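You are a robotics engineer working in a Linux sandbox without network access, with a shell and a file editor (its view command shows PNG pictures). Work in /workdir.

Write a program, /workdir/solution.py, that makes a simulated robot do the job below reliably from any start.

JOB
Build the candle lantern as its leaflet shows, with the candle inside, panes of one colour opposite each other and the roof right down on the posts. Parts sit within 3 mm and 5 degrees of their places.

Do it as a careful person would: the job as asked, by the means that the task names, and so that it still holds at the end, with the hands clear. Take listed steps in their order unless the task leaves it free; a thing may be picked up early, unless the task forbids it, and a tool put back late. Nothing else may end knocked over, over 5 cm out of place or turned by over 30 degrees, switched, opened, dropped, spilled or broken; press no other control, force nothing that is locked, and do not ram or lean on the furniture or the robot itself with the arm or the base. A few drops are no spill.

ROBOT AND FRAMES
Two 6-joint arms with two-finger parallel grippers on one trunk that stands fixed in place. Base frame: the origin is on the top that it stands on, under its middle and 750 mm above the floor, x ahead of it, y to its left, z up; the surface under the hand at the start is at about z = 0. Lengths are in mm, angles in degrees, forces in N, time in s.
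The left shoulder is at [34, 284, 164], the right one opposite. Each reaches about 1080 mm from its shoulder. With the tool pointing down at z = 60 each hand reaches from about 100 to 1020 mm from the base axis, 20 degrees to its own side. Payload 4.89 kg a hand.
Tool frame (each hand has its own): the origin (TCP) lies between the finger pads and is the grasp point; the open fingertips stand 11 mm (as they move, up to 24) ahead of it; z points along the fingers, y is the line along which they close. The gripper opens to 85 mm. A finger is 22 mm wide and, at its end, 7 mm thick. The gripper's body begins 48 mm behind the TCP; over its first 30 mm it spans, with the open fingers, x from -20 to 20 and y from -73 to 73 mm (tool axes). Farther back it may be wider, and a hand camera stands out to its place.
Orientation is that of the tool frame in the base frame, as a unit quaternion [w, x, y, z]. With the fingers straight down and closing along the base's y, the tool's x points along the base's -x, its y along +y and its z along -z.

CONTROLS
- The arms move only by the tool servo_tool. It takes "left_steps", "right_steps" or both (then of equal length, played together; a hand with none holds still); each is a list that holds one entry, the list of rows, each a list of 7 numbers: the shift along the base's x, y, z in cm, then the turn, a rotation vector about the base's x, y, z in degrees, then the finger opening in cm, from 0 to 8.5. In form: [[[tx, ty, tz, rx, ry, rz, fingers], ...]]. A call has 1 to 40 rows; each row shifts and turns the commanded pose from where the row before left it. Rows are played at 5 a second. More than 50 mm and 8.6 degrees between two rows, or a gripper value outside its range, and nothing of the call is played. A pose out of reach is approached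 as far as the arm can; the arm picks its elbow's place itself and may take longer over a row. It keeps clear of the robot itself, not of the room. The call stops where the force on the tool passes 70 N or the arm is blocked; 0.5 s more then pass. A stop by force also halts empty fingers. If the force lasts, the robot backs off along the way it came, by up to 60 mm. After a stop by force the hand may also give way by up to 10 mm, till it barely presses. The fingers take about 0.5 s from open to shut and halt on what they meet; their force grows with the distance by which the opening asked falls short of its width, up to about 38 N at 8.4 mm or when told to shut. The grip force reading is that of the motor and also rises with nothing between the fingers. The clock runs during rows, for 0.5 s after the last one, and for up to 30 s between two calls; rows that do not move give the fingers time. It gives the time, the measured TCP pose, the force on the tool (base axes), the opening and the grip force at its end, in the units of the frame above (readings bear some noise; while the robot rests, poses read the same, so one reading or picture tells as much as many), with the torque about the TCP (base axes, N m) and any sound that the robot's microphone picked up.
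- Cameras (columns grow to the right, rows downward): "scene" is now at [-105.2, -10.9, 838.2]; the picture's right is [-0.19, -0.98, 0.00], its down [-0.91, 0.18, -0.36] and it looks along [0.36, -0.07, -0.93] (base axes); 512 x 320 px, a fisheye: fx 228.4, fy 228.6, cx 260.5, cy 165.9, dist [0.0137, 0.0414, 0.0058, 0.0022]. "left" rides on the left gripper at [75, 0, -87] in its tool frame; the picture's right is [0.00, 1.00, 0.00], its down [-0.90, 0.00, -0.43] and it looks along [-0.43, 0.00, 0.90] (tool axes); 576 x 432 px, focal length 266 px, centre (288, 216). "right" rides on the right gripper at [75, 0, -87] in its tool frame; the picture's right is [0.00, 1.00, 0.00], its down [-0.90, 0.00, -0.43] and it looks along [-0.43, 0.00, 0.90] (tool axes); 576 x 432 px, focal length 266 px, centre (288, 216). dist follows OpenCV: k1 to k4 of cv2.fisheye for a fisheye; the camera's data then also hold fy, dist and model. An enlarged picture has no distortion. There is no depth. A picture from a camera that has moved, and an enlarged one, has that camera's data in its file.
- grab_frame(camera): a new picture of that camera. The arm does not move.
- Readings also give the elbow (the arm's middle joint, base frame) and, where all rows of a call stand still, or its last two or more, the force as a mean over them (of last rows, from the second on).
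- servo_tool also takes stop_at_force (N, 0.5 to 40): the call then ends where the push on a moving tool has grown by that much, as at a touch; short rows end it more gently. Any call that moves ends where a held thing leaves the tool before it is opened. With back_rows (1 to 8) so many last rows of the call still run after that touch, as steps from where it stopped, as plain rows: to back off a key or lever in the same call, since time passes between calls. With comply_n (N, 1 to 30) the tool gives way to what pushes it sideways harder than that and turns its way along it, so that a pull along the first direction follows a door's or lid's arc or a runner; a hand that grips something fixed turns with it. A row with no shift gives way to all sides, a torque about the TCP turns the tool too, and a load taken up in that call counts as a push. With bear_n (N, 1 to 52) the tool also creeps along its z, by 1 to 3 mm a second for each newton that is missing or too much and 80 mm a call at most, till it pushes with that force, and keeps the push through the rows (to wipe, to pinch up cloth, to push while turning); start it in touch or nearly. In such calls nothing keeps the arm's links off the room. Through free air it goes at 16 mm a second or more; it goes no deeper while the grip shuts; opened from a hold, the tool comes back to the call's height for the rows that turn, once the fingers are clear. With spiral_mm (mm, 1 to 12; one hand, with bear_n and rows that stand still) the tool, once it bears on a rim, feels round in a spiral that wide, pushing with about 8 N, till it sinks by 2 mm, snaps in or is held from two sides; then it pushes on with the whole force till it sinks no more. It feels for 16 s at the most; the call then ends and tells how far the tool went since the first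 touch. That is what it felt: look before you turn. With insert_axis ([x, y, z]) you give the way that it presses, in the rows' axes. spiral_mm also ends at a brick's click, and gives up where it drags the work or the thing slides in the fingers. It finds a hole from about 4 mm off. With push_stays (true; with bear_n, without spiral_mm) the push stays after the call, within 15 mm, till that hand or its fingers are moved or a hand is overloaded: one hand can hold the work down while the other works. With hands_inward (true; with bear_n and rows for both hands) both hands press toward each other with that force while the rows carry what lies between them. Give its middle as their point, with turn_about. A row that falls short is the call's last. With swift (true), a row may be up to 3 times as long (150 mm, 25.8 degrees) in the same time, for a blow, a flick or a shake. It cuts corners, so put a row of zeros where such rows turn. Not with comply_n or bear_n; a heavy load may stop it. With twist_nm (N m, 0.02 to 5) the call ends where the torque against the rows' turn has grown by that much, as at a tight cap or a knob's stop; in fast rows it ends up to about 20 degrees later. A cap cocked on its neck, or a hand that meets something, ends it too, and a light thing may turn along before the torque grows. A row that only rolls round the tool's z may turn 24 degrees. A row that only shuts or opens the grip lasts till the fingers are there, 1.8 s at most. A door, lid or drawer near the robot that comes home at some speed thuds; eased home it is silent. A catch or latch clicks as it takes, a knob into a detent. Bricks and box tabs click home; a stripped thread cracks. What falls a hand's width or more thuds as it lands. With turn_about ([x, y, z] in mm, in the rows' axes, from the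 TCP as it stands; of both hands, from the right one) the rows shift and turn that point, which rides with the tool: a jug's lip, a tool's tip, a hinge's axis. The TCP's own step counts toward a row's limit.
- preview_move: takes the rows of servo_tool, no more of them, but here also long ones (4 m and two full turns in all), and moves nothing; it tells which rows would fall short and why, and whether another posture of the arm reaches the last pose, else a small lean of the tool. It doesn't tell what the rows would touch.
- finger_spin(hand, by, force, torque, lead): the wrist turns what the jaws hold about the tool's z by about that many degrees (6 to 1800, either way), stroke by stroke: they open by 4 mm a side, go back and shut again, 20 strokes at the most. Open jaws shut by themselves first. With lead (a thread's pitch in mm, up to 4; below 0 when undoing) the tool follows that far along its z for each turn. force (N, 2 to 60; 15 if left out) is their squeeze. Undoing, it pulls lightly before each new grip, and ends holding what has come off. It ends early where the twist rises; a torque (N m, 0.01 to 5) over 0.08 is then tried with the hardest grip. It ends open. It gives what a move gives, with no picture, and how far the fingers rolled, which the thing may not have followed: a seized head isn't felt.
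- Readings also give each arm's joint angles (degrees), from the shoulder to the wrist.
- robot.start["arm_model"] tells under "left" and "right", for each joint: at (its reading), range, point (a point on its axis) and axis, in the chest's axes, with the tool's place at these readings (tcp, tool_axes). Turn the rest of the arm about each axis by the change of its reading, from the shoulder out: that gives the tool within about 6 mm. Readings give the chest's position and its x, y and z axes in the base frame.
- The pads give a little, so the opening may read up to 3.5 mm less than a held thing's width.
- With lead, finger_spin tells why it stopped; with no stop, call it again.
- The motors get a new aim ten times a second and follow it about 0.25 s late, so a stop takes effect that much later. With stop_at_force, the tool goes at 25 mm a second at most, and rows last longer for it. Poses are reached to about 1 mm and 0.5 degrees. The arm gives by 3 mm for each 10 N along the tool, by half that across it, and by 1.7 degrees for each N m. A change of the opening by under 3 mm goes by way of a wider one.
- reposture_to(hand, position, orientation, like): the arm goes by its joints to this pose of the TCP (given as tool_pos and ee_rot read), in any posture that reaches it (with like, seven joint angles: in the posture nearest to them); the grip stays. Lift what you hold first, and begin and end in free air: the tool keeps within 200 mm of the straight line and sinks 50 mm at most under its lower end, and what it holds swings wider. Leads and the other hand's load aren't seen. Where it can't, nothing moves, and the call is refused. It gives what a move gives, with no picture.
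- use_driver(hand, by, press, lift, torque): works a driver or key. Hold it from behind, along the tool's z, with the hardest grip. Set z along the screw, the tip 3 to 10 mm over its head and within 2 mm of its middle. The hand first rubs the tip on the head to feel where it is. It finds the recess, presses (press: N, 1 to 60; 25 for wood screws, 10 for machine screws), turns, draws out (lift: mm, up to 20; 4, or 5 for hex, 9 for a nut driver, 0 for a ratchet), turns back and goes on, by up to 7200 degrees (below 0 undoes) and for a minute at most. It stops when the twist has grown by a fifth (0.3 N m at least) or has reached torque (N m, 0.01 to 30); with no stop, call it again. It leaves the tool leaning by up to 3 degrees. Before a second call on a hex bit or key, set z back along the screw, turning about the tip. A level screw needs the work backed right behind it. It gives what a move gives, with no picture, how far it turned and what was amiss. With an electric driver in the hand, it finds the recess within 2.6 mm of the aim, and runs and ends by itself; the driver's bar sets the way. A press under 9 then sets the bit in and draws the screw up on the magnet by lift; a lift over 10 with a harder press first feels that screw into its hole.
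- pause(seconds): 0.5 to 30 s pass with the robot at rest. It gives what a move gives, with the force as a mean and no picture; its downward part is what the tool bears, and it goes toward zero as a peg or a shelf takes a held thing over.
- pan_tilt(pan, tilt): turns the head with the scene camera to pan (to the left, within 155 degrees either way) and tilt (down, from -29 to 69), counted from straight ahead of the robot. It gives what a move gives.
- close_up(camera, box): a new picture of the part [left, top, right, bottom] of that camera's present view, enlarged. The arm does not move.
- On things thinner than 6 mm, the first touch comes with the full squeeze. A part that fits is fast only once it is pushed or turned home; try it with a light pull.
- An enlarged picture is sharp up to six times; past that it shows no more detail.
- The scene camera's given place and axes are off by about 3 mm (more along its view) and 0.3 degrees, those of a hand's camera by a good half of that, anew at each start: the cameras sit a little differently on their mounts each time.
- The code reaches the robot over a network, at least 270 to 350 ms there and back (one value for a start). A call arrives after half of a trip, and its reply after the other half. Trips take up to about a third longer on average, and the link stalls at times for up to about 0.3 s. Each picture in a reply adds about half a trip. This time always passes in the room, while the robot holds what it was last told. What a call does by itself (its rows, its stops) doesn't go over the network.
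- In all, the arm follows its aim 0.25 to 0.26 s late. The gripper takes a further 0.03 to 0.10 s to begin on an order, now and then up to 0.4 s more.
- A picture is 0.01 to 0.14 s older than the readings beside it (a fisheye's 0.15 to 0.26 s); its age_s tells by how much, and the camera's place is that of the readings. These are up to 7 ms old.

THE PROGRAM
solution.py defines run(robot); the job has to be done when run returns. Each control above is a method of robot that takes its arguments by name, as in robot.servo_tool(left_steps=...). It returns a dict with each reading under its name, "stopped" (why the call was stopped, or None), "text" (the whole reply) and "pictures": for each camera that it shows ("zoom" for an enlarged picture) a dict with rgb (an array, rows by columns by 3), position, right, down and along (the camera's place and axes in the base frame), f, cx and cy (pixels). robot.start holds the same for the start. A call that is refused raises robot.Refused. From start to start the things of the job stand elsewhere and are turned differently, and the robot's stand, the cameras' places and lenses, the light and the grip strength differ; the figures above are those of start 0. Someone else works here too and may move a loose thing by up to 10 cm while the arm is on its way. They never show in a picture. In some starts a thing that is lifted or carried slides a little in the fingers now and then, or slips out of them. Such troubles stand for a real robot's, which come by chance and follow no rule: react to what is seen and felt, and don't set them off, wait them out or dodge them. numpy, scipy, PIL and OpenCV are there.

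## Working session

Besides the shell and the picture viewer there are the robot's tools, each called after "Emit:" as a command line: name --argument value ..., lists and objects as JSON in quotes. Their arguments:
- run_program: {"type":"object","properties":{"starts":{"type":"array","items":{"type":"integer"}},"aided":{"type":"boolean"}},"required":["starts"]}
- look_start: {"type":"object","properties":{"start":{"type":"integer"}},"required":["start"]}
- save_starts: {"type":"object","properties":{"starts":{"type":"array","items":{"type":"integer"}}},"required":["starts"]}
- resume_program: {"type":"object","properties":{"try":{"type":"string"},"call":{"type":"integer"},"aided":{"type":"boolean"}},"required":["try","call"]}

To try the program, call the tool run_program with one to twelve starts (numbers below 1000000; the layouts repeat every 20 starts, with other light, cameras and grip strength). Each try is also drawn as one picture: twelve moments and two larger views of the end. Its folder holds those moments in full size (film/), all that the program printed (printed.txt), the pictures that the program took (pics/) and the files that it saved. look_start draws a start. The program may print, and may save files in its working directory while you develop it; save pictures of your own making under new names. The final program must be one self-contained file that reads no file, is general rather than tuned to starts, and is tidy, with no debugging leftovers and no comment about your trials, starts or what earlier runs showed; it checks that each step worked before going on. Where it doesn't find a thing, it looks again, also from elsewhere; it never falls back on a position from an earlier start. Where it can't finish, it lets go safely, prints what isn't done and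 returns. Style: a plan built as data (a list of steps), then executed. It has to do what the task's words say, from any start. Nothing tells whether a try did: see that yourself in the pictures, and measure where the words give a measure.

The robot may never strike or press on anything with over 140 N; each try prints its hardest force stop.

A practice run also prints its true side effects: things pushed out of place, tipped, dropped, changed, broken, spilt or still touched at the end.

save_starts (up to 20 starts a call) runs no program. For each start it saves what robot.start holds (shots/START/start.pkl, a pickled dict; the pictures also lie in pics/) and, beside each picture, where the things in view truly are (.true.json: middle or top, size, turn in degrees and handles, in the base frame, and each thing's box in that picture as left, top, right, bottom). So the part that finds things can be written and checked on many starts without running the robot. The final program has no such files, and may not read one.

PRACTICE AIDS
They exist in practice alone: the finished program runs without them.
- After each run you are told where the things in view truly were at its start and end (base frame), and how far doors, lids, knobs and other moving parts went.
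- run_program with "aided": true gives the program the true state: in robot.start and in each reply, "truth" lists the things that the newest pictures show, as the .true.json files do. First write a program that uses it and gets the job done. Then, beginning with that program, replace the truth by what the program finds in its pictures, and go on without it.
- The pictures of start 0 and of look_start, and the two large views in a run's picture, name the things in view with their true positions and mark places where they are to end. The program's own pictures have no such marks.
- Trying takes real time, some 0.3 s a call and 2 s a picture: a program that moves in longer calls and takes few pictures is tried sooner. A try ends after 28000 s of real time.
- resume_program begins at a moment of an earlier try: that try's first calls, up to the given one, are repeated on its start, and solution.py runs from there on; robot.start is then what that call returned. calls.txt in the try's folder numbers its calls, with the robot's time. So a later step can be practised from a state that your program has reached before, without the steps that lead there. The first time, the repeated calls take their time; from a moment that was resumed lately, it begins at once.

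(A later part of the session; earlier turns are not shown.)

Emit:
run_program --starts '[1024,1025,1026,1027,1028,1029,1030,1031,1032,1033,1034,1035]' --aided false

```text
start 1024: the program ran to its end; ended at 726 s after 447 calls; force stops 0; side effects: none; picture: runs/042_start1024/film.png
truly, at the start (base frame, mm): lantern base middle [367.0, -112.0, 14.0], turned -26.0 degrees; lantern post middle [444.0, 103.0, 69.0], turned -66.0 degrees; lantern post middle [420.0, 158.0, 69.0], turned -66.0 degrees; lantern post middle [365.0, 133.0, 69.0], turned -66.0 degrees; lantern post middle [390.0, 78.0, 69.0], turned -66.0 degrees; lantern pane middle [331.0, -300.0, 56.0], turned -96.0 degrees; lantern pane middle [379.0, -305.0, 56.0], turned -96.0 degrees; lantern pane middle [475.0, -315.0, 56.0], turned -96.0 degrees; lantern pane middle [427.0, -310.0, 56.0], turned -96.0 degrees; lantern candle middle [240.0, -192.0, 28.0], turned -146.0 degrees; lantern roof middle [231.0, 112.0, 32.0], turned -84.0 degrees; lantern leaflet middle [643.0, -101.0, 133.0], turned -88.0 degrees; post block middle [405.0, 118.0, 14.0], turned -66.0 degrees; wick rod middle [419.0, 316.0, 71.0], turned 90.0 degrees; pane block middle [403.0, -307.0, 13.0], turned -96.0 degrees; wick rod middle [417.0, 372.0, 71.0], turned 90.0 degrees
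truly, at the end (base frame, mm): lantern base middle [367.0, -112.0, 14.0], turned -26.0 degrees; lantern post middle [385.0, -165.0, 69.0], turned -116.0 degrees; lantern post middle [313.0, -130.0, 69.0], turned -117.0 degrees; lantern post middle [348.0, -58.0, 69.0], turned -116.0 degrees; lantern post middle [420.0, -94.0, 69.0], turned -116.0 degrees; lantern pane middle [349.0, -147.0, 76.0], turned 153.0 degrees; lantern pane middle [331.0, -94.0, 76.0], turned -116.0 degrees; lantern candle middle [366.0, -111.0, 51.0], turned -160.0 degrees; lantern roof middle [366.0, -110.0, 152.0], turned -116.0 degrees; wick rod middle [419.0, 316.0, 71.0], turned 90.0 degrees; wick rod middle [417.0, 372.0, 71.0], turned 90.0 degrees; wick rod middle [363.0, 318.0, 71.0], turned 90.0 degrees; wick rod middle [361.0, 372.0, 71.0], turned 90.0 degrees; pane block middle [404.0, -308.0, 13.0], turned -96.0 degrees; rod block middle [390.0, 345.0, 20.0], turned -90.0 degrees; lantern leaflet middle [643.0, -101.0, 133.0], turned -88.0 degrees
The lantern is built.

start 1025: the program ran to its end; ended at 711 s after 449 calls; force stops 0; side effects: none; picture: runs/042_start1025/film.png
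truly, at the start (base frame, mm): lantern base middle [402.0, -76.0, 14.0], turned -9.0 degrees; lantern post middle [401.0, 164.0, 69.0], turned -127.0 degrees; lantern post middle [437.0, 212.0, 69.0], turned -127.0 degrees; lantern post middle [388.0, 248.0, 69.0], turned -127.0 degrees; lantern post middle [353.0, 200.0, 69.0], turned -127.0 degrees; lantern pane middle [273.0, -253.0, 56.0], turned -78.0 degrees; lantern pane middle [320.0, -243.0, 56.0], turned -78.0 degrees; lantern pane middle [414.0, -223.0, 56.0], turned -78.0 degrees; lantern pane middle [367.0, -233.0, 56.0], turned -78.0 degrees; lantern candle middle [166.0, -104.0, 28.0], turned -80.0 degrees; lantern roof middle [102.0, 112.0, 32.0], turned -1.0 degrees; post block middle [395.0, 206.0, 14.0], turned -127.0 degrees; lantern leaflet middle [587.0, -10.0, 133.0], turned -91.0 degrees; pane block middle [343.0, -238.0, 13.0], turned -78.0 degrees; rod block middle [340.0, 445.0, 20.0], turned -90.0 degrees
truly, at the end (base frame, mm): lantern base middle [402.0, -76.0, 14.0], turned -9.0 degrees; lantern post middle [356.0, -109.0, 69.0], turned -99.0 degrees; lantern post middle [434.0, -122.0, 69.0], turned -99.0 degrees; lantern post middle [448.0, -43.0, 69.0], turned -99.0 degrees; lantern post middle [369.0, -30.0, 69.0], turned -98.0 degrees; lantern pane middle [395.0, -116.0, 76.0], turned -9.0 degrees; lantern pane middle [363.0, -71.0, 76.0], turned 81.0 degrees; lantern pane middle [408.0, -37.0, 76.0], turned -10.0 degrees; lantern pane middle [441.0, -83.0, 76.0], turned 80.0 degrees; lantern candle middle [402.0, -76.0, 51.0], turned -77.0 degrees; lantern roof middle [401.0, -76.0, 152.0], turned -100.0 degrees; wick rod middle [369.0, 416.0, 71.0], turned 90.0 degrees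; wick rod middle [313.0, 418.0, 71.0], turned 90.0 degrees; wick rod middle [367.0, 472.0, 71.0], turned 90.0 degrees; wick rod middle [311.0, 472.0, 71.0], turned 90.0 degrees; post block middle [395.0, 207.0, 14.0], turned -127.0 degrees
The lantern is built.

start 1026: the program ran to its end; ended at 645 s after 422 calls; force stops 0; side effects: none; picture: runs/042_start1026/film.png
truly, at the start (base frame, mm): lantern base middle [311.0, 25.0, 14.0], turned -13.0 degrees; lantern post middle [410.0, 225.0, 69.0], turned -59.0 degrees; lantern post middle [379.0, 277.0, 69.0], turned -59.0 degrees; lantern post middle [328.0, 245.0, 69.0], turned -59.0 degrees; lantern post middle [359.0, 194.0, 69.0], turned -59.0 degrees; lantern pane middle [334.0, -231.0, 56.0], turned -96.0 degrees; lantern pane middle [382.0, -236.0, 56.0], turned -96.0 degrees; lantern pane middle [477.0, -246.0, 56.0], turned -96.0 degrees; lantern pane middle [429.0, -241.0, 56.0], turned -96.0 degrees; lantern candle middle [251.0, -95.0, 28.0], turned 119.0 degrees; lantern roof middle [148.0, 70.0, 32.0], turned 106.0 degrees; wick rod middle [419.0, 416.0, 71.0], turned 90.0 degrees; lantern leaflet middle [625.0, -25.0, 133.0], turned -89.0 degrees; wick rod middle [363.0, 418.0, 71.0], turned 90.0 degrees; wick rod middle [417.0, 472.0, 71.0], turned 90.0 degrees; post block middle [369.0, 235.0, 14.0], turned -59.0 degrees
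truly, at the end (base frame, mm): lantern base middle [311.0, 25.0, 14.0], turned -13.0 degrees; lantern post middle [341.0, -23.0, 69.0], turned -103.0 degrees; lantern post middle [280.0, 73.0, 69.0], turned -103.0 degrees; lantern post middle [359.0, 56.0, 69.0], turned -103.0 degrees; lantern post middle [263.0, -5.0, 69.0], turned -103.0 degrees; lantern pane middle [302.0, -13.0, 76.0], turned 168.0 degrees; lantern pane middle [272.0, 33.0, 76.0], turned -102.0 degrees; lantern pane middle [320.0, 64.0, 76.0], turned 168.0 degrees; lantern pane middle [350.0, 16.0, 76.0], turned -102.0 degrees; lantern candle middle [311.0, 26.0, 51.0], turned 112.0 degrees; lantern roof middle [311.0, 26.0, 152.0], turned 78.0 degrees; wick rod middle [419.0, 416.0, 71.0], turned 90.0 degrees; wick rod middle [363.0, 418.0, 71.0], turned 90.0 degrees; wick rod middle [361.0, 472.0, 71.0], turned 90.0 degrees; pane block middle [406.0, -238.0, 13.0], turned -96.0 degrees; post block middle [369.0, 235.0, 14.0], turned -59.0 degrees
The lantern is built.

start 1027: the program ran to its end; ended at 672 s after 432 calls; force stops 0; side effects: none; picture: runs/042_start1027/film.png
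truly, at the start (base frame, mm): lantern base middle [284.0, -32.0, 14.0], turned 49.0 degrees; lantern post middle [413.0, 101.0, 69.0], turned -112.0 degrees; lantern post middle [436.0, 156.0, 69.0], turned -112.0 degrees; lantern post middle [380.0, 179.0, 69.0], turned -112.0 degrees; lantern post middle [358.0, 124.0, 69.0], turned -112.0 degrees; lantern pane middle [289.0, -209.0, 56.0], turned -125.0 degrees; lantern pane middle [328.0, -237.0, 56.0], turned -125.0 degrees; lantern pane middle [407.0, -292.0, 56.0], turned -125.0 degrees; lantern pane middle [367.0, -264.0, 56.0], turned -125.0 degrees; lantern candle middle [160.0, -69.0, 28.0], turned -28.0 degrees; lantern roof middle [143.0, 151.0, 32.0], turned -58.0 degrees; wick rod middle [369.0, 416.0, 71.0], turned 90.0 degrees; lantern leaflet middle [585.0, -56.0, 133.0], turned -92.0 degrees; post block middle [397.0, 140.0, 14.0], turned -112.0 degrees; wick rod middle [367.0, 472.0, 71.0], turned 90.0 degrees; pane block middle [348.0, -251.0, 13.0], turned -125.0 degrees
truly, at the end (base frame, mm): lantern base middle [284.0, -32.0, 14.0], turned 49.0 degrees; lantern post middle [289.0, -88.0, 69.0], turned -131.0 degrees; lantern post middle [341.0, -28.0, 69.0], turned -131.0 degrees; lantern post middle [280.0, 25.0, 69.0], turned -130.0 degrees; lantern post middle [228.0, -36.0, 69.0], turned -131.0 degrees; lantern pane middle [310.0, -1.0, 76.0], turned 139.0 degrees; lantern pane middle [315.0, -58.0, 76.0], turned -131.0 degrees; lantern pane middle [255.0, -5.0, 76.0], turned -131.0 degrees; lantern candle middle [284.0, -31.0, 51.0], turned -57.0 degrees; lantern roof middle [285.0, -32.0, 152.0], turned -130.0 degrees; wick rod middle [369.0, 416.0, 71.0], turned 90.0 degrees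; wick rod middle [312.0, 418.0, 71.0], turned 90.0 degrees; wick rod middle [367.0, 472.0, 71.0], turned 90.0 degrees; wick rod middle [311.0, 472.0, 71.0], turned 90.0 degrees; pane block middle [348.0, -251.0, 13.0], turned -125.0 degrees; lantern leaflet middle [585.0, -56.0, 133.0], turned -92.0 degrees
The lantern is built.

start 1028: the program ran to its end; ended at 753 s after 447 calls; force stops 0; side effects: none; picture: runs/042_start1028/film.png
truly, at the start (base frame, mm): lantern base middle [289.0, -70.0, 14.0], turned 4.0 degrees; lantern post middle [415.0, 142.0, 69.0], turned -97.0 degrees; lantern post middle [422.0, 201.0, 69.0], turned -97.0 degrees; lantern post middle [363.0, 208.0, 69.0], turned -97.0 degrees; lantern post middle [356.0, 149.0, 69.0], turned -97.0 degrees; lantern pane middle [201.0, -330.0, 56.0], turned -63.0 degrees; lantern pane middle [243.0, -309.0, 56.0], turned -63.0 degrees; lantern pane middle [329.0, -265.0, 56.0], turned -63.0 degrees; lantern pane middle [286.0, -287.0, 56.0], turned -63.0 degrees; lantern candle middle [143.0, -149.0, 28.0], turned 76.0 degrees; lantern roof middle [182.0, 98.0, 32.0], turned -7.0 degrees; lantern leaflet middle [542.0, -173.0, 133.0], turned -76.0 degrees; pane block middle [265.0, -298.0, 13.0], turned -63.0 degrees; wick rod middle [369.0, 366.0, 71.0], turned 90.0 degrees; post block middle [389.0, 175.0, 14.0], turned -97.0 degrees; wick rod middle [367.0, 422.0, 71.0], turned 90.0 degrees
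truly, at the end (base frame, mm): lantern base middle [289.0, -70.0, 14.0], turned 4.0 degrees; lantern post middle [332.0, -107.0, 69.0], turned -86.0 degrees; lantern post middle [252.0, -113.0, 69.0], turned -86.0 degrees; lantern post middle [246.0, -33.0, 69.0], turned -86.0 degrees; lantern post middle [326.0, -27.0, 69.0], turned -85.0 degrees; lantern pane middle [292.0, -109.0, 76.0], turned 4.0 degrees; lantern pane middle [249.0, -73.0, 76.0], turned 94.0 degrees; lantern candle middle [289.0, -70.0, 51.0], turned -179.0 degrees; lantern roof middle [289.0, -70.0, 152.0], turned 5.0 degrees; wick rod middle [369.0, 366.0, 71.0], turned 90.0 degrees; wick rod middle [367.0, 422.0, 71.0], turned 90.0 degrees; wick rod middle [313.0, 368.0, 71.0], turned 90.0 degrees; lantern leaflet middle [542.0, -173.0, 133.0], turned -76.0 degrees; wick rod middle [311.0, 422.0, 71.0], turned 90.0 degrees; post block middle [389.0, 176.0, 14.0], turned -97.0 degrees; rod block middle [340.0, 395.0, 20.0], turned -90.0 degrees
The lantern is built.

start 1029: the program ran to its end; ended at 692 s after 436 calls; force stops 0; side effects: none; picture: runs/042_start1029/film.png
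truly, at the start (base frame, mm): lantern base middle [412.0, -20.0, 14.0], turned 141.0 degrees; lantern post middle [433.0, 210.0, 69.0], turned -84.0 degrees; lantern post middle [427.0, 270.0, 69.0], turned -84.0 degrees; lantern post middle [368.0, 264.0, 69.0], turned -84.0 degrees; lantern post middle [374.0, 204.0, 69.0], turned -84.0 degrees; lantern pane middle [298.0, -194.0, 56.0], turned -109.0 degrees; lantern pane middle [343.0, -210.0, 56.0], turned -109.0 degrees; lantern pane middle [434.0, -242.0, 56.0], turned -109.0 degrees; lantern pane middle [388.0, -226.0, 56.0], turned -109.0 degrees; lantern candle middle [195.0, -4.0, 28.0], turned 58.0 degrees; lantern roof middle [210.0, 226.0, 32.0], turned -60.0 degrees; wick rod middle [419.0, 416.0, 71.0], turned 90.0 degrees; wick rod middle [363.0, 418.0, 71.0], turned 90.0 degrees; wick rod middle [417.0, 472.0, 71.0], turned 90.0 degrees; lantern leaflet middle [623.0, 13.0, 133.0], turned -85.0 degrees; wick rod middle [361.0, 472.0, 71.0], turned 90.0 degrees
truly, at the end (base frame, mm): lantern base middle [412.0, -20.0, 14.0], turned 141.0 degrees; lantern post middle [418.0, -76.0, 69.0], turned -129.0 degrees; lantern post middle [468.0, -14.0, 69.0], turned -130.0 degrees; lantern post middle [406.0, 37.0, 69.0], turned -129.0 degrees; lantern post middle [356.0, -26.0, 69.0], turned -129.0 degrees; lantern pane middle [387.0, -51.0, 76.0], turned 141.0 degrees; lantern pane middle [381.0, 5.0, 76.0], turned -128.0 degrees; lantern pane middle [437.0, 11.0, 76.0], turned 141.0 degrees; lantern pane middle [443.0, -44.0, 76.0], turned -129.0 degrees; lantern candle middle [412.0, -19.0, 51.0], turned 85.0 degrees; lantern roof middle [412.0, -19.0, 152.0], turned -129.0 degrees; wick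 rod middle [419.0, 416.0, 71.0], turned 90.0 degrees; wick rod middle [363.0, 418.0, 71.0], turned 90.0 degrees; wick rod middle [361.0, 472.0, 71.0], turned 90.0 degrees; post block middle [400.0, 237.0, 14.0], turned -84.0 degrees; pane block middle [366.0, -218.0, 13.0], turned -109.0 degrees
The lantern is built.

start 1030: the program ran to its end; ended at 748 s after 456 calls; force stops 0; side effects: none; picture: runs/042_start1030/film.png
truly, at the start (base frame, mm): lantern base middle [264.0, -40.0, 14.0], turned -60.0 degrees; lantern post middle [286.0, 106.0, 69.0], turned -88.0 degrees; lantern post middle [283.0, 166.0, 69.0], turned -88.0 degrees; lantern post middle [223.0, 164.0, 69.0], turned -88.0 degrees; lantern post middle [226.0, 104.0, 69.0], turned -88.0 degrees; lantern pane middle [173.0, -242.0, 56.0], turned -97.0 degrees; lantern pane middle [221.0, -248.0, 56.0], turned -97.0 degrees; lantern pane middle [316.0, -259.0, 56.0], turned -97.0 degrees; lantern pane middle [269.0, -253.0, 56.0], turned -97.0 degrees; lantern candle middle [80.0, -68.0, 28.0], turned 102.0 degrees; lantern roof middle [55.0, 129.0, 32.0], turned 166.0 degrees; lantern leaflet middle [473.0, -30.0, 133.0], turned -93.0 degrees; post block middle [255.0, 135.0, 14.0], turned -88.0 degrees; pane block middle [245.0, -250.0, 13.0], turned -97.0 degrees; wick rod middle [213.0, 418.0, 71.0], turned 90.0 degrees; wick rod middle [267.0, 472.0, 71.0], turned 90.0 degrees
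truly, at the end (base frame, mm): lantern base middle [264.0, -40.0, 14.0], turned -60.0 degrees; lantern post middle [250.0, -95.0, 69.0], turned -150.0 degrees; lantern post middle [209.0, -25.0, 69.0], turned -150.0 degrees; lantern post middle [278.0, 15.0, 69.0], turned -149.0 degrees; lantern post middle [319.0, -54.0, 69.0], turned -60.0 degrees; lantern pane middle [245.0, -5.0, 76.0], turned 30.0 degrees; lantern pane middle [299.0, -19.0, 76.0], turned 121.0 degrees; lantern pane middle [285.0, -74.0, 76.0], turned -150.0 degrees; lantern pane middle [230.0, -59.0, 76.0], turned -60.0 degrees; lantern candle middle [265.0, -40.0, 51.0], turned 156.0 degrees; lantern roof middle [265.0, -40.0, 152.0], turned 120.0 degrees; wick rod middle [269.0, 416.0, 71.0], turned 90.0 degrees; wick rod middle [267.0, 472.0, 71.0], turned 90.0 degrees; wick rod middle [213.0, 418.0, 71.0], turned 90.0 degrees; lantern leaflet middle [473.0, -30.0, 133.0], turned -93.0 degrees; wick rod middle [211.0, 472.0, 71.0], turned 90.0 degrees
The lantern is built.

start 1031: the program ran to its end; ended at 735 s after 390 calls; force stops 0; side effects: none; picture: runs/042_start1031/film.png
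truly, at the start (base frame, mm): lantern base middle [219.0, -89.0, 14.0], turned -140.0 degrees; lantern post middle [355.0, 76.0, 69.0], turned -93.0 degrees; lantern post middle [358.0, 136.0, 69.0], turned -93.0 degrees; lantern post middle [298.0, 140.0, 69.0], turned -93.0 degrees; lantern post middle [295.0, 80.0, 69.0], turned -93.0 degrees; lantern pane middle [226.0, -261.0, 56.0], turned -89.0 degrees; lantern pane middle [274.0, -260.0, 56.0], turned -89.0 degrees; lantern pane middle [370.0, -258.0, 56.0], turned -89.0 degrees; lantern pane middle [322.0, -259.0, 56.0], turned -89.0 degrees; lantern candle middle [119.0, -227.0, 28.0], turned -38.0 degrees; lantern roof middle [170.0, 167.0, 32.0], turned -106.0 degrees; lantern leaflet middle [516.0, -86.0, 133.0], turned -88.0 degrees; pane block middle [298.0, -260.0, 13.0], turned -89.0 degrees; post block middle [327.0, 108.0, 14.0], turned -93.0 degrees
truly, at the end (base frame, mm): lantern base middle [219.0, -89.0, 14.0], turned -140.0 degrees; lantern post middle [354.0, 77.0, 69.0], turned -93.0 degrees; lantern post middle [162.0, -84.0, 69.0], turned -140.0 degrees; lantern post middle [224.0, -33.0, 69.0], turned -140.0 degrees; lantern post middle [319.0, -142.0, 23.0], turned -140.0 degrees; lantern pane middle [226.0, -261.0, 56.0], turned -89.0 degrees; lantern pane middle [274.0, -260.0, 56.0], turned -89.0 degrees; lantern pane middle [370.0, -258.0, 56.0], turned -89.0 degrees; lantern pane middle [322.0, -259.0, 56.0], turned -89.0 degrees; lantern candle middle [219.0, -89.0, 51.0], turned 14.0 degrees; lantern roof middle [170.0, 167.0, 32.0], turned -106.0 degrees; wick rod middle [319.0, 366.0, 71.0], turned 90.0 degrees; wick rod middle [317.0, 422.0, 71.0], turned 90.0 degrees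; wick rod middle [263.0, 368.0, 71.0], turned 90.0 degrees; lantern leaflet middle [516.0, -86.0, 133.0], turned -88.0 degrees; wick rod middle [261.0, 422.0, 71.0], turned 90.0 degrees
post 3 into a corner socket: the post is not seen in its place
post 3 into a corner socket: the fingers missed the post
post 3 into a corner socket: cannot find the post
post 3 into a corner socket: cannot find the post
post 3 into a corner socket: cannot find the post
post 3 into a corner socket: cannot find the post
Giving up, as it failed 6 times. Not done: post 3 into a corner socket; post 4 into a corner socket; amber pane 1 between the posts; amber pane 2 between the posts; blue pane 1 between the posts; blue pane 2 between the posts; roof down on the posts

start 1032: the program ran to its end; ended at 712 s after 434 calls; force stops 0; side effects: none; picture: runs/042_start1032/film.png
truly, at the start (base frame, mm): lantern base middle [369.0, -26.0, 14.0], turned -123.0 degrees; lantern post middle [403.0, 194.0, 69.0], turned -87.0 degrees; lantern post middle [399.0, 253.0, 69.0], turned -87.0 degrees; lantern post middle [340.0, 250.0, 69.0], turned -87.0 degrees; lantern post middle [343.0, 190.0, 69.0], turned -87.0 degrees; lantern pane middle [256.0, -265.0, 56.0], turned -86.0 degrees; lantern pane middle [303.0, -261.0, 56.0], turned -86.0 degrees; lantern pane middle [399.0, -254.0, 56.0], turned -86.0 degrees; lantern pane middle [351.0, -258.0, 56.0], turned -86.0 degrees; lantern candle middle [122.0, -96.0, 28.0], turned -124.0 degrees; lantern roof middle [87.0, 136.0, 32.0], turned 121.0 degrees; lantern leaflet middle [597.0, -59.0, 133.0], turned -92.0 degrees; post block middle [371.0, 222.0, 14.0], turned -87.0 degrees; pane block middle [327.0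, -259.0, 13.0], turned -86.0 degrees; rod block middle [340.0, 445.0, 20.0], turned -90.0 degrees
truly, at the end (base frame, mm): lantern base middle [369.0, -26.0, 14.0], turned -123.0 degrees; lantern post middle [380.0, -82.0, 69.0], turned -124.0 degrees; lantern post middle [424.0, -15.0, 69.0], turned -123.0 degrees; lantern post middle [357.0, 29.0, 69.0], turned -123.0 degrees; lantern post middle [313.0, -38.0, 69.0], turned -123.0 degrees; lantern pane middle [346.0, -60.0, 76.0], turned -33.0 degrees; lantern pane middle [335.0, -5.0, 76.0], turned 57.0 degrees; lantern pane middle [391.0, 7.0, 76.0], turned -33.0 degrees; lantern pane middle [402.0, -49.0, 76.0], turned 57.0 degrees; lantern candle middle [369.0, -25.0, 51.0], turned -133.0 degrees; lantern roof middle [369.0, -26.0, 152.0], turned 147.0 degrees; wick rod middle [369.0, 416.0, 71.0], turned 90.0 degrees; wick rod middle [313.0, 418.0, 71.0], turned 90.0 degrees; wick rod middle [367.0, 472.0, 71.0], turned 90.0 degrees; wick rod middle [311.0, 472.0, 71.0], turned 90.0 degrees; post block middle [371.0, 222.0, 14.0], turned -87.0 degrees
The lantern is built.

start 1033: the program ran to its end; ended at 795 s after 512 calls; force stops 0; side effects: none; picture: runs/042_start1033/film.png
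truly, at the start (base frame, mm): lantern base middle [418.0, -29.0, 14.0], turned 152.0 degrees; lantern post middle [458.0, 223.0, 69.0], turned -68.0 degrees; lantern post middle [435.0, 279.0, 69.0], turned -68.0 degrees; lantern post middle [379.0, 256.0, 69.0], turned -68.0 degrees; lantern post middle [402.0, 200.0, 69.0], turned -68.0 degrees; lantern pane middle [276.0, -211.0, 56.0], turned -99.0 degrees; lantern pane middle [324.0, -219.0, 56.0], turned -99.0 degrees; lantern pane middle [418.0, -234.0, 56.0], turned -99.0 degrees; lantern pane middle [371.0, -226.0, 56.0], turned -99.0 degrees; lantern candle middle [259.0, 19.0, 28.0], turned 30.0 degrees; lantern roof middle [139.0, 91.0, 32.0], turned -149.0 degrees; lantern leaflet middle [629.0, -81.0, 133.0], turned -86.0 degrees; post block middle [418.0, 240.0, 14.0], turned -68.0 degrees; wick rod middle [419.0, 416.0, 71.0], turned 90.0 degrees; pane block middle [347.0, -222.0, 13.0], turned -99.0 degrees; rod block middle [390.0, 445.0, 20.0], turned -90.0 degrees
truly, at the end (base frame, mm): lantern base middle [418.0, -29.0, 14.0], turned 152.0 degrees; lantern post middle [434.0, -83.0, 69.0], turned -118.0 degrees; lantern post middle [364.0, -45.0, 69.0], turned -118.0 degrees; lantern post middle [402.0, 26.0, 69.0], turned -118.0 degrees; lantern post middle [472.0, -13.0, 69.0], turned -118.0 degrees; lantern pane middle [436.0, 7.0, 76.0], turned -29.0 degrees; lantern pane middle [382.0, -9.0, 76.0], turned -118.0 degrees; lantern pane middle [398.0, -64.0, 76.0], turned 151.0 degrees; lantern pane middle [453.0, -49.0, 76.0], turned -118.0 degrees; lantern candle middle [419.0, -29.0, 51.0], turned 19.0 degrees; lantern roof middle [418.0, -29.0, 152.0], turned 152.0 degrees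; wick rod middle [419.0, 416.0, 71.0], turned 90.0 degrees; wick rod middle [363.0, 418.0, 71.0], turned 90.0 degrees; wick rod middle [361.0, 472.0, 71.0], turned 90.0 degrees; post block middle [418.0, 240.0, 14.0], turned -68.0 degrees; pane block middle [347.0, -222.0, 13.0], turned -99.0 degrees
blue pane 2 between the posts: the pane slid in the fingers
roof down on the posts: the right arm stopped short: stopped in row 6 (right hand): the held thing left the tool; the commanded pose is now the measured one
The lantern is built.

start 1034: the program ran to its end; ended at 712 s after 446 calls; force stops 0; side effects: none; picture: runs/042_start1034/film.png
truly, at the start (base frame, mm): lantern base middle [394.0, -44.0, 14.0], turned 171.0 degrees; lantern post middle [451.0, 122.0, 69.0], turned -93.0 degrees; lantern post middle [455.0, 182.0, 69.0], turned -93.0 degrees; lantern post middle [395.0, 185.0, 69.0], turned -93.0 degrees; lantern post middle [392.0, 125.0, 69.0], turned -93.0 degrees; lantern pane middle [236.0, -220.0, 56.0], turned -87.0 degrees; lantern pane middle [284.0, -217.0, 56.0], turned -87.0 degrees; lantern pane middle [380.0, -213.0, 56.0], turned -87.0 degrees; lantern pane middle [332.0, -215.0, 56.0], turned -87.0 degrees; lantern candle middle [283.0, -120.0, 28.0], turned 62.0 degrees; lantern roof middle [207.0, 38.0, 32.0], turned 132.0 degrees; lantern leaflet middle [612.0, -38.0, 133.0], turned -89.0 degrees; wick rod middle [419.0, 416.0, 71.0], turned 90.0 degrees; post block middle [423.0, 154.0, 14.0], turned -93.0 degrees; wick rod middle [363.0, 418.0, 71.0], turned 90.0 degrees; wick rod middle [417.0, 472.0, 71.0], turned 90.0 degrees
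truly, at the end (base frame, mm): lantern base middle [394.0, -44.0, 14.0], turned 171.0 degrees; lantern post middle [428.0, -89.0, 69.0], turned -99.0 degrees; lantern post middle [349.0, -77.0, 69.0], turned -100.0 degrees; lantern post middle [361.0, 2.0, 69.0], turned -99.0 degrees; lantern post middle [440.0, -10.0, 69.0], turned -99.0 degrees; lantern pane middle [400.0, -5.0, 76.0], turned -9.0 degrees; lantern pane middle [355.0, -37.0, 76.0], turned -99.0 degrees; lantern pane middle [388.0, -83.0, 76.0], turned 171.0 degrees; lantern pane middle [434.0, -50.0, 76.0], turned -99.0 degrees; lantern candle middle [393.0, -43.0, 51.0], turned 65.0 degrees; lantern roof middle [393.0, -43.0, 152.0], turned 81.0 degrees; wick rod middle [419.0, 416.0, 71.0], turned 90.0 degrees; wick rod middle [363.0, 418.0, 71.0], turned 90.0 degrees; wick rod middle [361.0, 472.0, 71.0], turned 90.0 degrees; post block middle [423.0, 153.0, 14.0], turned -93.0 degrees; rod block middle [390.0, 445.0, 20.0], turned -90.0 degrees
The lantern is built.

start 1035: the program ran to its end; ended at 713 s after 441 calls; force stops 0; side effects: none; picture: runs/042_start1035/film.png
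truly, at the start (base frame, mm): lantern base middle [373.0, -24.0, 14.0], turned -100.0 degrees; lantern post middle [464.0, 116.0, 69.0], turned -83.0 degrees; lantern post middle [457.0, 175.0, 69.0], turned -83.0 degrees; lantern post middle [398.0, 169.0, 69.0], turned -83.0 degrees; lantern post middle [405.0, 109.0, 69.0], turned -83.0 degrees; lantern pane middle [261.0, -257.0, 56.0], turned -88.0 degrees; lantern pane middle [309.0, -255.0, 56.0], turned -88.0 degrees; lantern pane middle [405.0, -252.0, 56.0], turned -88.0 degrees; lantern pane middle [357.0, -254.0, 56.0], turned -88.0 degrees; lantern candle middle [215.0, -26.0, 28.0], turned -67.0 degrees; lantern roof middle [189.0, 146.0, 32.0], turned 103.0 degrees; lantern leaflet middle [620.0, -23.0, 133.0], turned -87.0 degrees; pane block middle [333.0, -254.0, 13.0], turned -88.0 degrees; wick rod middle [363.0, 418.0, 71.0], turned 90.0 degrees; post block middle [431.0, 142.0, 14.0], turned -83.0 degrees; wick rod middle [361.0, 472.0, 71.0], turned 90.0 degrees
truly, at the end (base frame, mm): lantern base middle [373.0, -24.0, 14.0], turned -100.0 degrees; lantern post middle [405.0, -70.0, 69.0], turned -100.0 degrees; lantern post middle [326.0, -56.0, 69.0], turned -100.0 degrees; lantern post middle [341.0, 23.0, 69.0], turned -100.0 degrees; lantern post middle [419.0, 8.0, 69.0], turned -100.0 degrees; lantern pane middle [366.0, -63.0, 76.0], turned 170.0 degrees; lantern pane middle [334.0, -17.0, 76.0], turned -100.0 degrees; lantern pane middle [379.0, 15.0, 76.0], turned -10.0 degrees; lantern pane middle [412.0, -31.0, 76.0], turned 80.0 degrees; lantern candle middle [372.0, -23.0, 51.0], turned -53.0 degrees; lantern roof middle [374.0, -24.0, 152.0], turned 80.0 degrees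; wick rod middle [419.0, 416.0, 71.0], turned 90.0 degrees; wick rod middle [363.0, 418.0, 71.0], turned 90.0 degrees; wick rod middle [361.0, 472.0, 71.0], turned 90.0 degrees; pane block middle [333.0, -254.0, 13.0], turned -88.0 degrees; post block middle [431.0, 142.0, 14.0], turned -83.0 degrees
The lantern is built.
```

```bash
cd /workdir && cat runs/042_start1031/printed.txt; ls runs/042_start1031/pics | grep png | head -150 | tr '\n' ' '; echo; sed -n 1,260p runs/042_start1031/calls.txt | cut -c1-170
```

```text
post 3 into a corner socket: the post is not seen in its place
post 3 into a corner socket: the fingers missed the post
post 3 into a corner socket: cannot find the post
post 3 into a corner socket: cannot find the post
post 3 into a corner socket: cannot find the post
post 3 into a corner socket: cannot find the post
Giving up, as it failed 6 times. Not done: post 3 into a corner socket; post 4 into a corner socket; amber pane 1 between the posts; amber pane 2 between the posts; blue pane 1 between the posts; blue pane 2 between the posts; roof down on the posts
000_left.png 000_right.png 000_scene.png 012_left.png 013_right.png 014_zoom.png 019_zoom.png 024_zoom.png 030_zoom.png 040_zoom.png 045_zoom.png 050_zoom.png 063_zoom.png 069_zoom.png 075_zoom.png 079_zoom.png 085_zoom.png 091_zoom.png 106_zoom.png 111_zoom.png 117_zoom.png 122_zoom.png 125_zoom.png 131_zoom.png 137_zoom.png 151_zoom.png 156_zoom.png 162_zoom.png 168_zoom.png 171_zoom.png 176_zoom.png 182_zoom.png 196_zoom.png 202_zoom.png 205_zoom.png 210_zoom.png 214_zoom.png 219_zoom.png 225_zoom.png 237_zoom.png 249_zoom.png 262_zoom.png 273_left.png 274_right.png 275_zoom.png 280_zoom.png 286_zoom.png 291_zoom.png 304_left.png 305_right.png 306_zoom.png 311_left.png 312_right.png 313_zoom.png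 317_left.png 318_right.png 319_zoom.png 324_left.png 325_right.png 326_zoom.png 337_left.png 338_right.png 339_zoom.png 344_left.png 345_right.png 346_zoom.png 350_left.png 351_right.png 352_zoom.png 357_left.png 358_right.png 359_zoom.png 370_left.png 371_right.png 372_zoom.png 377_left.png 378_right.png 379_zoom.png 383_left.png 384_right.png 385_zoom.png 390_left.png 391_right.png 392_zoom.png 403_left.png 404_right.png 405_zoom.png 410_left.png 411_right.png 412_zoom.png 416_left.png 417_right.png 418_zoom.png 423_left.png 424_right.png 425_zoom.png 
1 0.3 s preview_move
2 1.9 s servo_tool
3 2.3 s preview_move
4 3.6 s servo_tool
5 5.3 s pan_tilt
6 5.6 s preview_move
7 8.7 s servo_tool
8 9.1 s preview_move
9 11.4 s servo_tool
10 11.8 s grab_frame
11 12.3 s grab_frame
12 12.9 s close_up
13 18.7 s preview_move
14 19.1 s preview_move
15 23.2 s servo_tool
16 23.5 s close_up
17 24.2 s preview_move
18 24.6 s preview_move
19 28.4 s servo_tool
20 28.8 s close_up
21 29.5 s preview_move
22 29.9 s preview_move
23 35.6 s servo_tool
24 36.0 s close_up
25 37.3 s preview_move
26 42.2 s servo_tool
27 42.6 s preview_move
28 44.9 s servo_tool
29 47.6 s preview_move
30 48.1 s preview_move
31 51.6 s servo_tool
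32 52.0 s close_up
33 52.7 s preview_move
34 53.1 s preview_move
35 56.8 s servo_tool
36 57.2 s close_up
37 57.9 s preview_move
38 58.3 s preview_move
39 63.5 s servo_tool
40 63.9 s close_up
41 65.4 s preview_move
42 67.1 s servo_tool
43 67.5 s preview_move
44 71.2 s servo_tool
45 75.7 s preview_move
46 76.1 s preview_move
47 79.7 s servo_tool
48 80.1 s preview_move
49 85.8 s servo_tool
50 86.2 s close_up
51 91.7 s servo_tool
52 93.3 s servo_tool
53 94.8 s servo_tool
54 96.3 s servo_tool
55 96.7 s close_up
56 99.6 s servo_tool
57 101.3 s servo_tool
58 102.8 s servo_tool
59 104.3 s servo_tool
60 104.7 s close_up
61 106.8 s servo_tool
62 108.6 s servo_tool
63 109.0 s close_up
64 109.9 s preview_move
65 112.0 s servo_tool
66 112.5 s preview_move
67 115.4 s servo_tool
68 115.7 s close_up
69 121.8 s servo_tool
70 123.5 s servo_tool
71 125.0 s servo_tool
72 126.5 s servo_tool
73 126.9 s close_up
74 129.8 s servo_tool
75 131.4 s servo_tool
76 132.9 s servo_tool
77 134.4 s servo_tool
78 136.9 s servo_tool
79 138.7 s servo_tool
80 140.4 s servo_tool
81 142.1 s servo_tool
82 144.2 s servo_tool
83 144.6 s preview_move
84 146.3 s servo_tool
85 146.7 s close_up
86 147.9 s preview_move
87 148.3 s preview_move
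88 148.8 s preview_move
89 151.8 s servo_tool
90 152.2 s close_up
91 155.4 s servo_tool
92 157.0 s servo_tool
93 158.5 s servo_tool
94 160.0 s servo_tool
95 160.4 s close_up
96 163.6 s servo_tool
97 165.3 s servo_tool
98 166.8 s servo_tool
99 167.1 s close_up
100 169.2 s servo_tool
101 171.1 s servo_tool
102 171.5 s close_up
103 172.6 s preview_move
104 174.6 s servo_tool
105 175.0 s preview_move
106 177.9 s servo_tool
107 178.3 s close_up
108 184.7 s servo_tool
109 186.4 s servo_tool
110 187.8 s servo_tool
111 189.4 s servo_tool
112 189.7 s close_up
113 192.6 s servo_tool
114 194.3 s servo_tool
115 195.8 s servo_tool
116 198.2 s servo_tool
117 199.5 s servo_tool
118 201.8 s servo_tool
119 203.4 s servo_tool
120 205.1 s servo_tool
121 207.0 s servo_tool
122 207.4 s preview_move
123 209.3 s servo_tool
124 209.7 s close_up
125 211.1 s preview_move
126 211.4 s preview_move
127 211.9 s preview_move
128 215.0 s servo_tool
129 215.4 s close_up
130 218.7 s servo_tool
131 220.4 s servo_tool
132 221.9 s servo_tool
133 223.4 s servo_tool
134 223.8 s close_up
135 226.9 s servo_tool
136 228.6 s servo_tool
137 230.1 s servo_tool
138 231.5 s servo_tool
139 231.9 s close_up
140 234.2 s servo_tool
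141 236.0 s servo_tool
142 236.4 s close_up
143 237.4 s preview_move
144 239.4 s servo_tool
145 239.8 s preview_move
146 243.1 s servo_tool
147 243.5 s close_up
148 249.7 s servo_tool
149 251.4 s servo_tool
150 252.8 s servo_tool
151 254.3 s servo_tool
152 254.7 s close_up
153 257.6 s servo_tool
154 259.3 s servo_tool
155 260.8 s servo_tool
156 262.2 s servo_tool
157 264.7 s servo_tool
158 266.0 s servo_tool
159 268.3 s servo_tool
160 270.0 s servo_tool
161 271.7 s servo_tool
162 273.6 s servo_tool
163 274.0 s preview_move
164 275.9 s servo_tool
165 276.3 s close_up
166 277.7 s preview_move
167 278.1 s preview_move
168 278.5 s preview_move
169 281.4 s servo_tool
170 281.8 s close_up
171 284.7 s servo_tool
172 286.4 s servo_tool
173 286.7 s close_up
174 289.8 s servo_tool
175 291.5 s servo_tool
176 293.0 s servo_tool
177 294.5 s servo_tool
178 294.9 s close_up
179 297.0 s servo_tool
180 298.9 s servo_tool
181 299.2 s close_up
182 300.2 s preview_move
183 302.1 s servo_tool
184 302.5 s preview_move
185 305.4 s servo_tool
186 305.8 s close_up
187 312.1 s servo_tool
188 313.8 s servo_tool
189 315.2 s servo_tool
190 316.7 s servo_tool
191 317.1 s close_up
192 320.3 s servo_tool
193 322.0 s servo_tool
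194 323.5 s servo_tool
195 324.9 s servo_tool
196 327.6 s servo_tool
197 328.9 s servo_tool
198 330.0 s servo_tool
199 331.7 s servo_tool
200 333.2 s servo_tool
201 334.7 s servo_tool
202 335.1 s close_up
203 337.9 s servo_tool
204 339.6 s servo_tool
205 341.1 s servo_tool
206 342.6 s servo_tool
207 345.3 s servo_tool
208 346.8 s servo_tool
209 347.9 s servo_tool
210 349.6 s servo_tool
211 351.2 s servo_tool
212 352.7 s servo_tool
213 353.1 s close_up
214 356.0 s servo_tool
215 357.7 s servo_tool
216 359.2 s servo_tool
217 361.7 s servo_tool
218 363.0 s servo_tool
219 366.0 s servo_tool
220 367.7 s servo_tool
221 369.6 s servo_tool
222 371.2 s servo_tool
223 371.7 s preview_move
224 373.6 s servo_tool
225 373.9 s close_up
226 375.4 s preview_move
227 377.7 s servo_tool
228 378.0 s preview_move
229 379.1 s servo_tool
230 380.5 s pan_tilt
231 381.4 s preview_move
232 386.5 s servo_tool
233 386.9 s preview_move
234 390.2 s servo_tool
235 390.6 s grab_frame
236 391.1 s grab_frame
237 391.7 s close_up
238 400.3 s preview_move
239 400.7 s preview_move
240 401.2 s preview_move
241 404.5 s servo_tool
242 404.9 s close_up
243 408.3 s servo_tool
244 410.0 s servo_tool
245 411.5 s servo_tool
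246 413.0 s servo_tool
247 413.4 s close_up
248 416.7 s servo_tool
249 418.4 s servo_tool
250 419.8 s servo_tool
251 421.4 s servo_tool
252 421.7 s close_up
253 424.0 s servo_tool
254 425.7 s servo_tool
255 426.1 s preview_move
256 427.2 s servo_tool
257 427.6 s preview_move
258 430.7 s servo_tool
259 432.1 s pan_tilt
260 432.5 s preview_move
```

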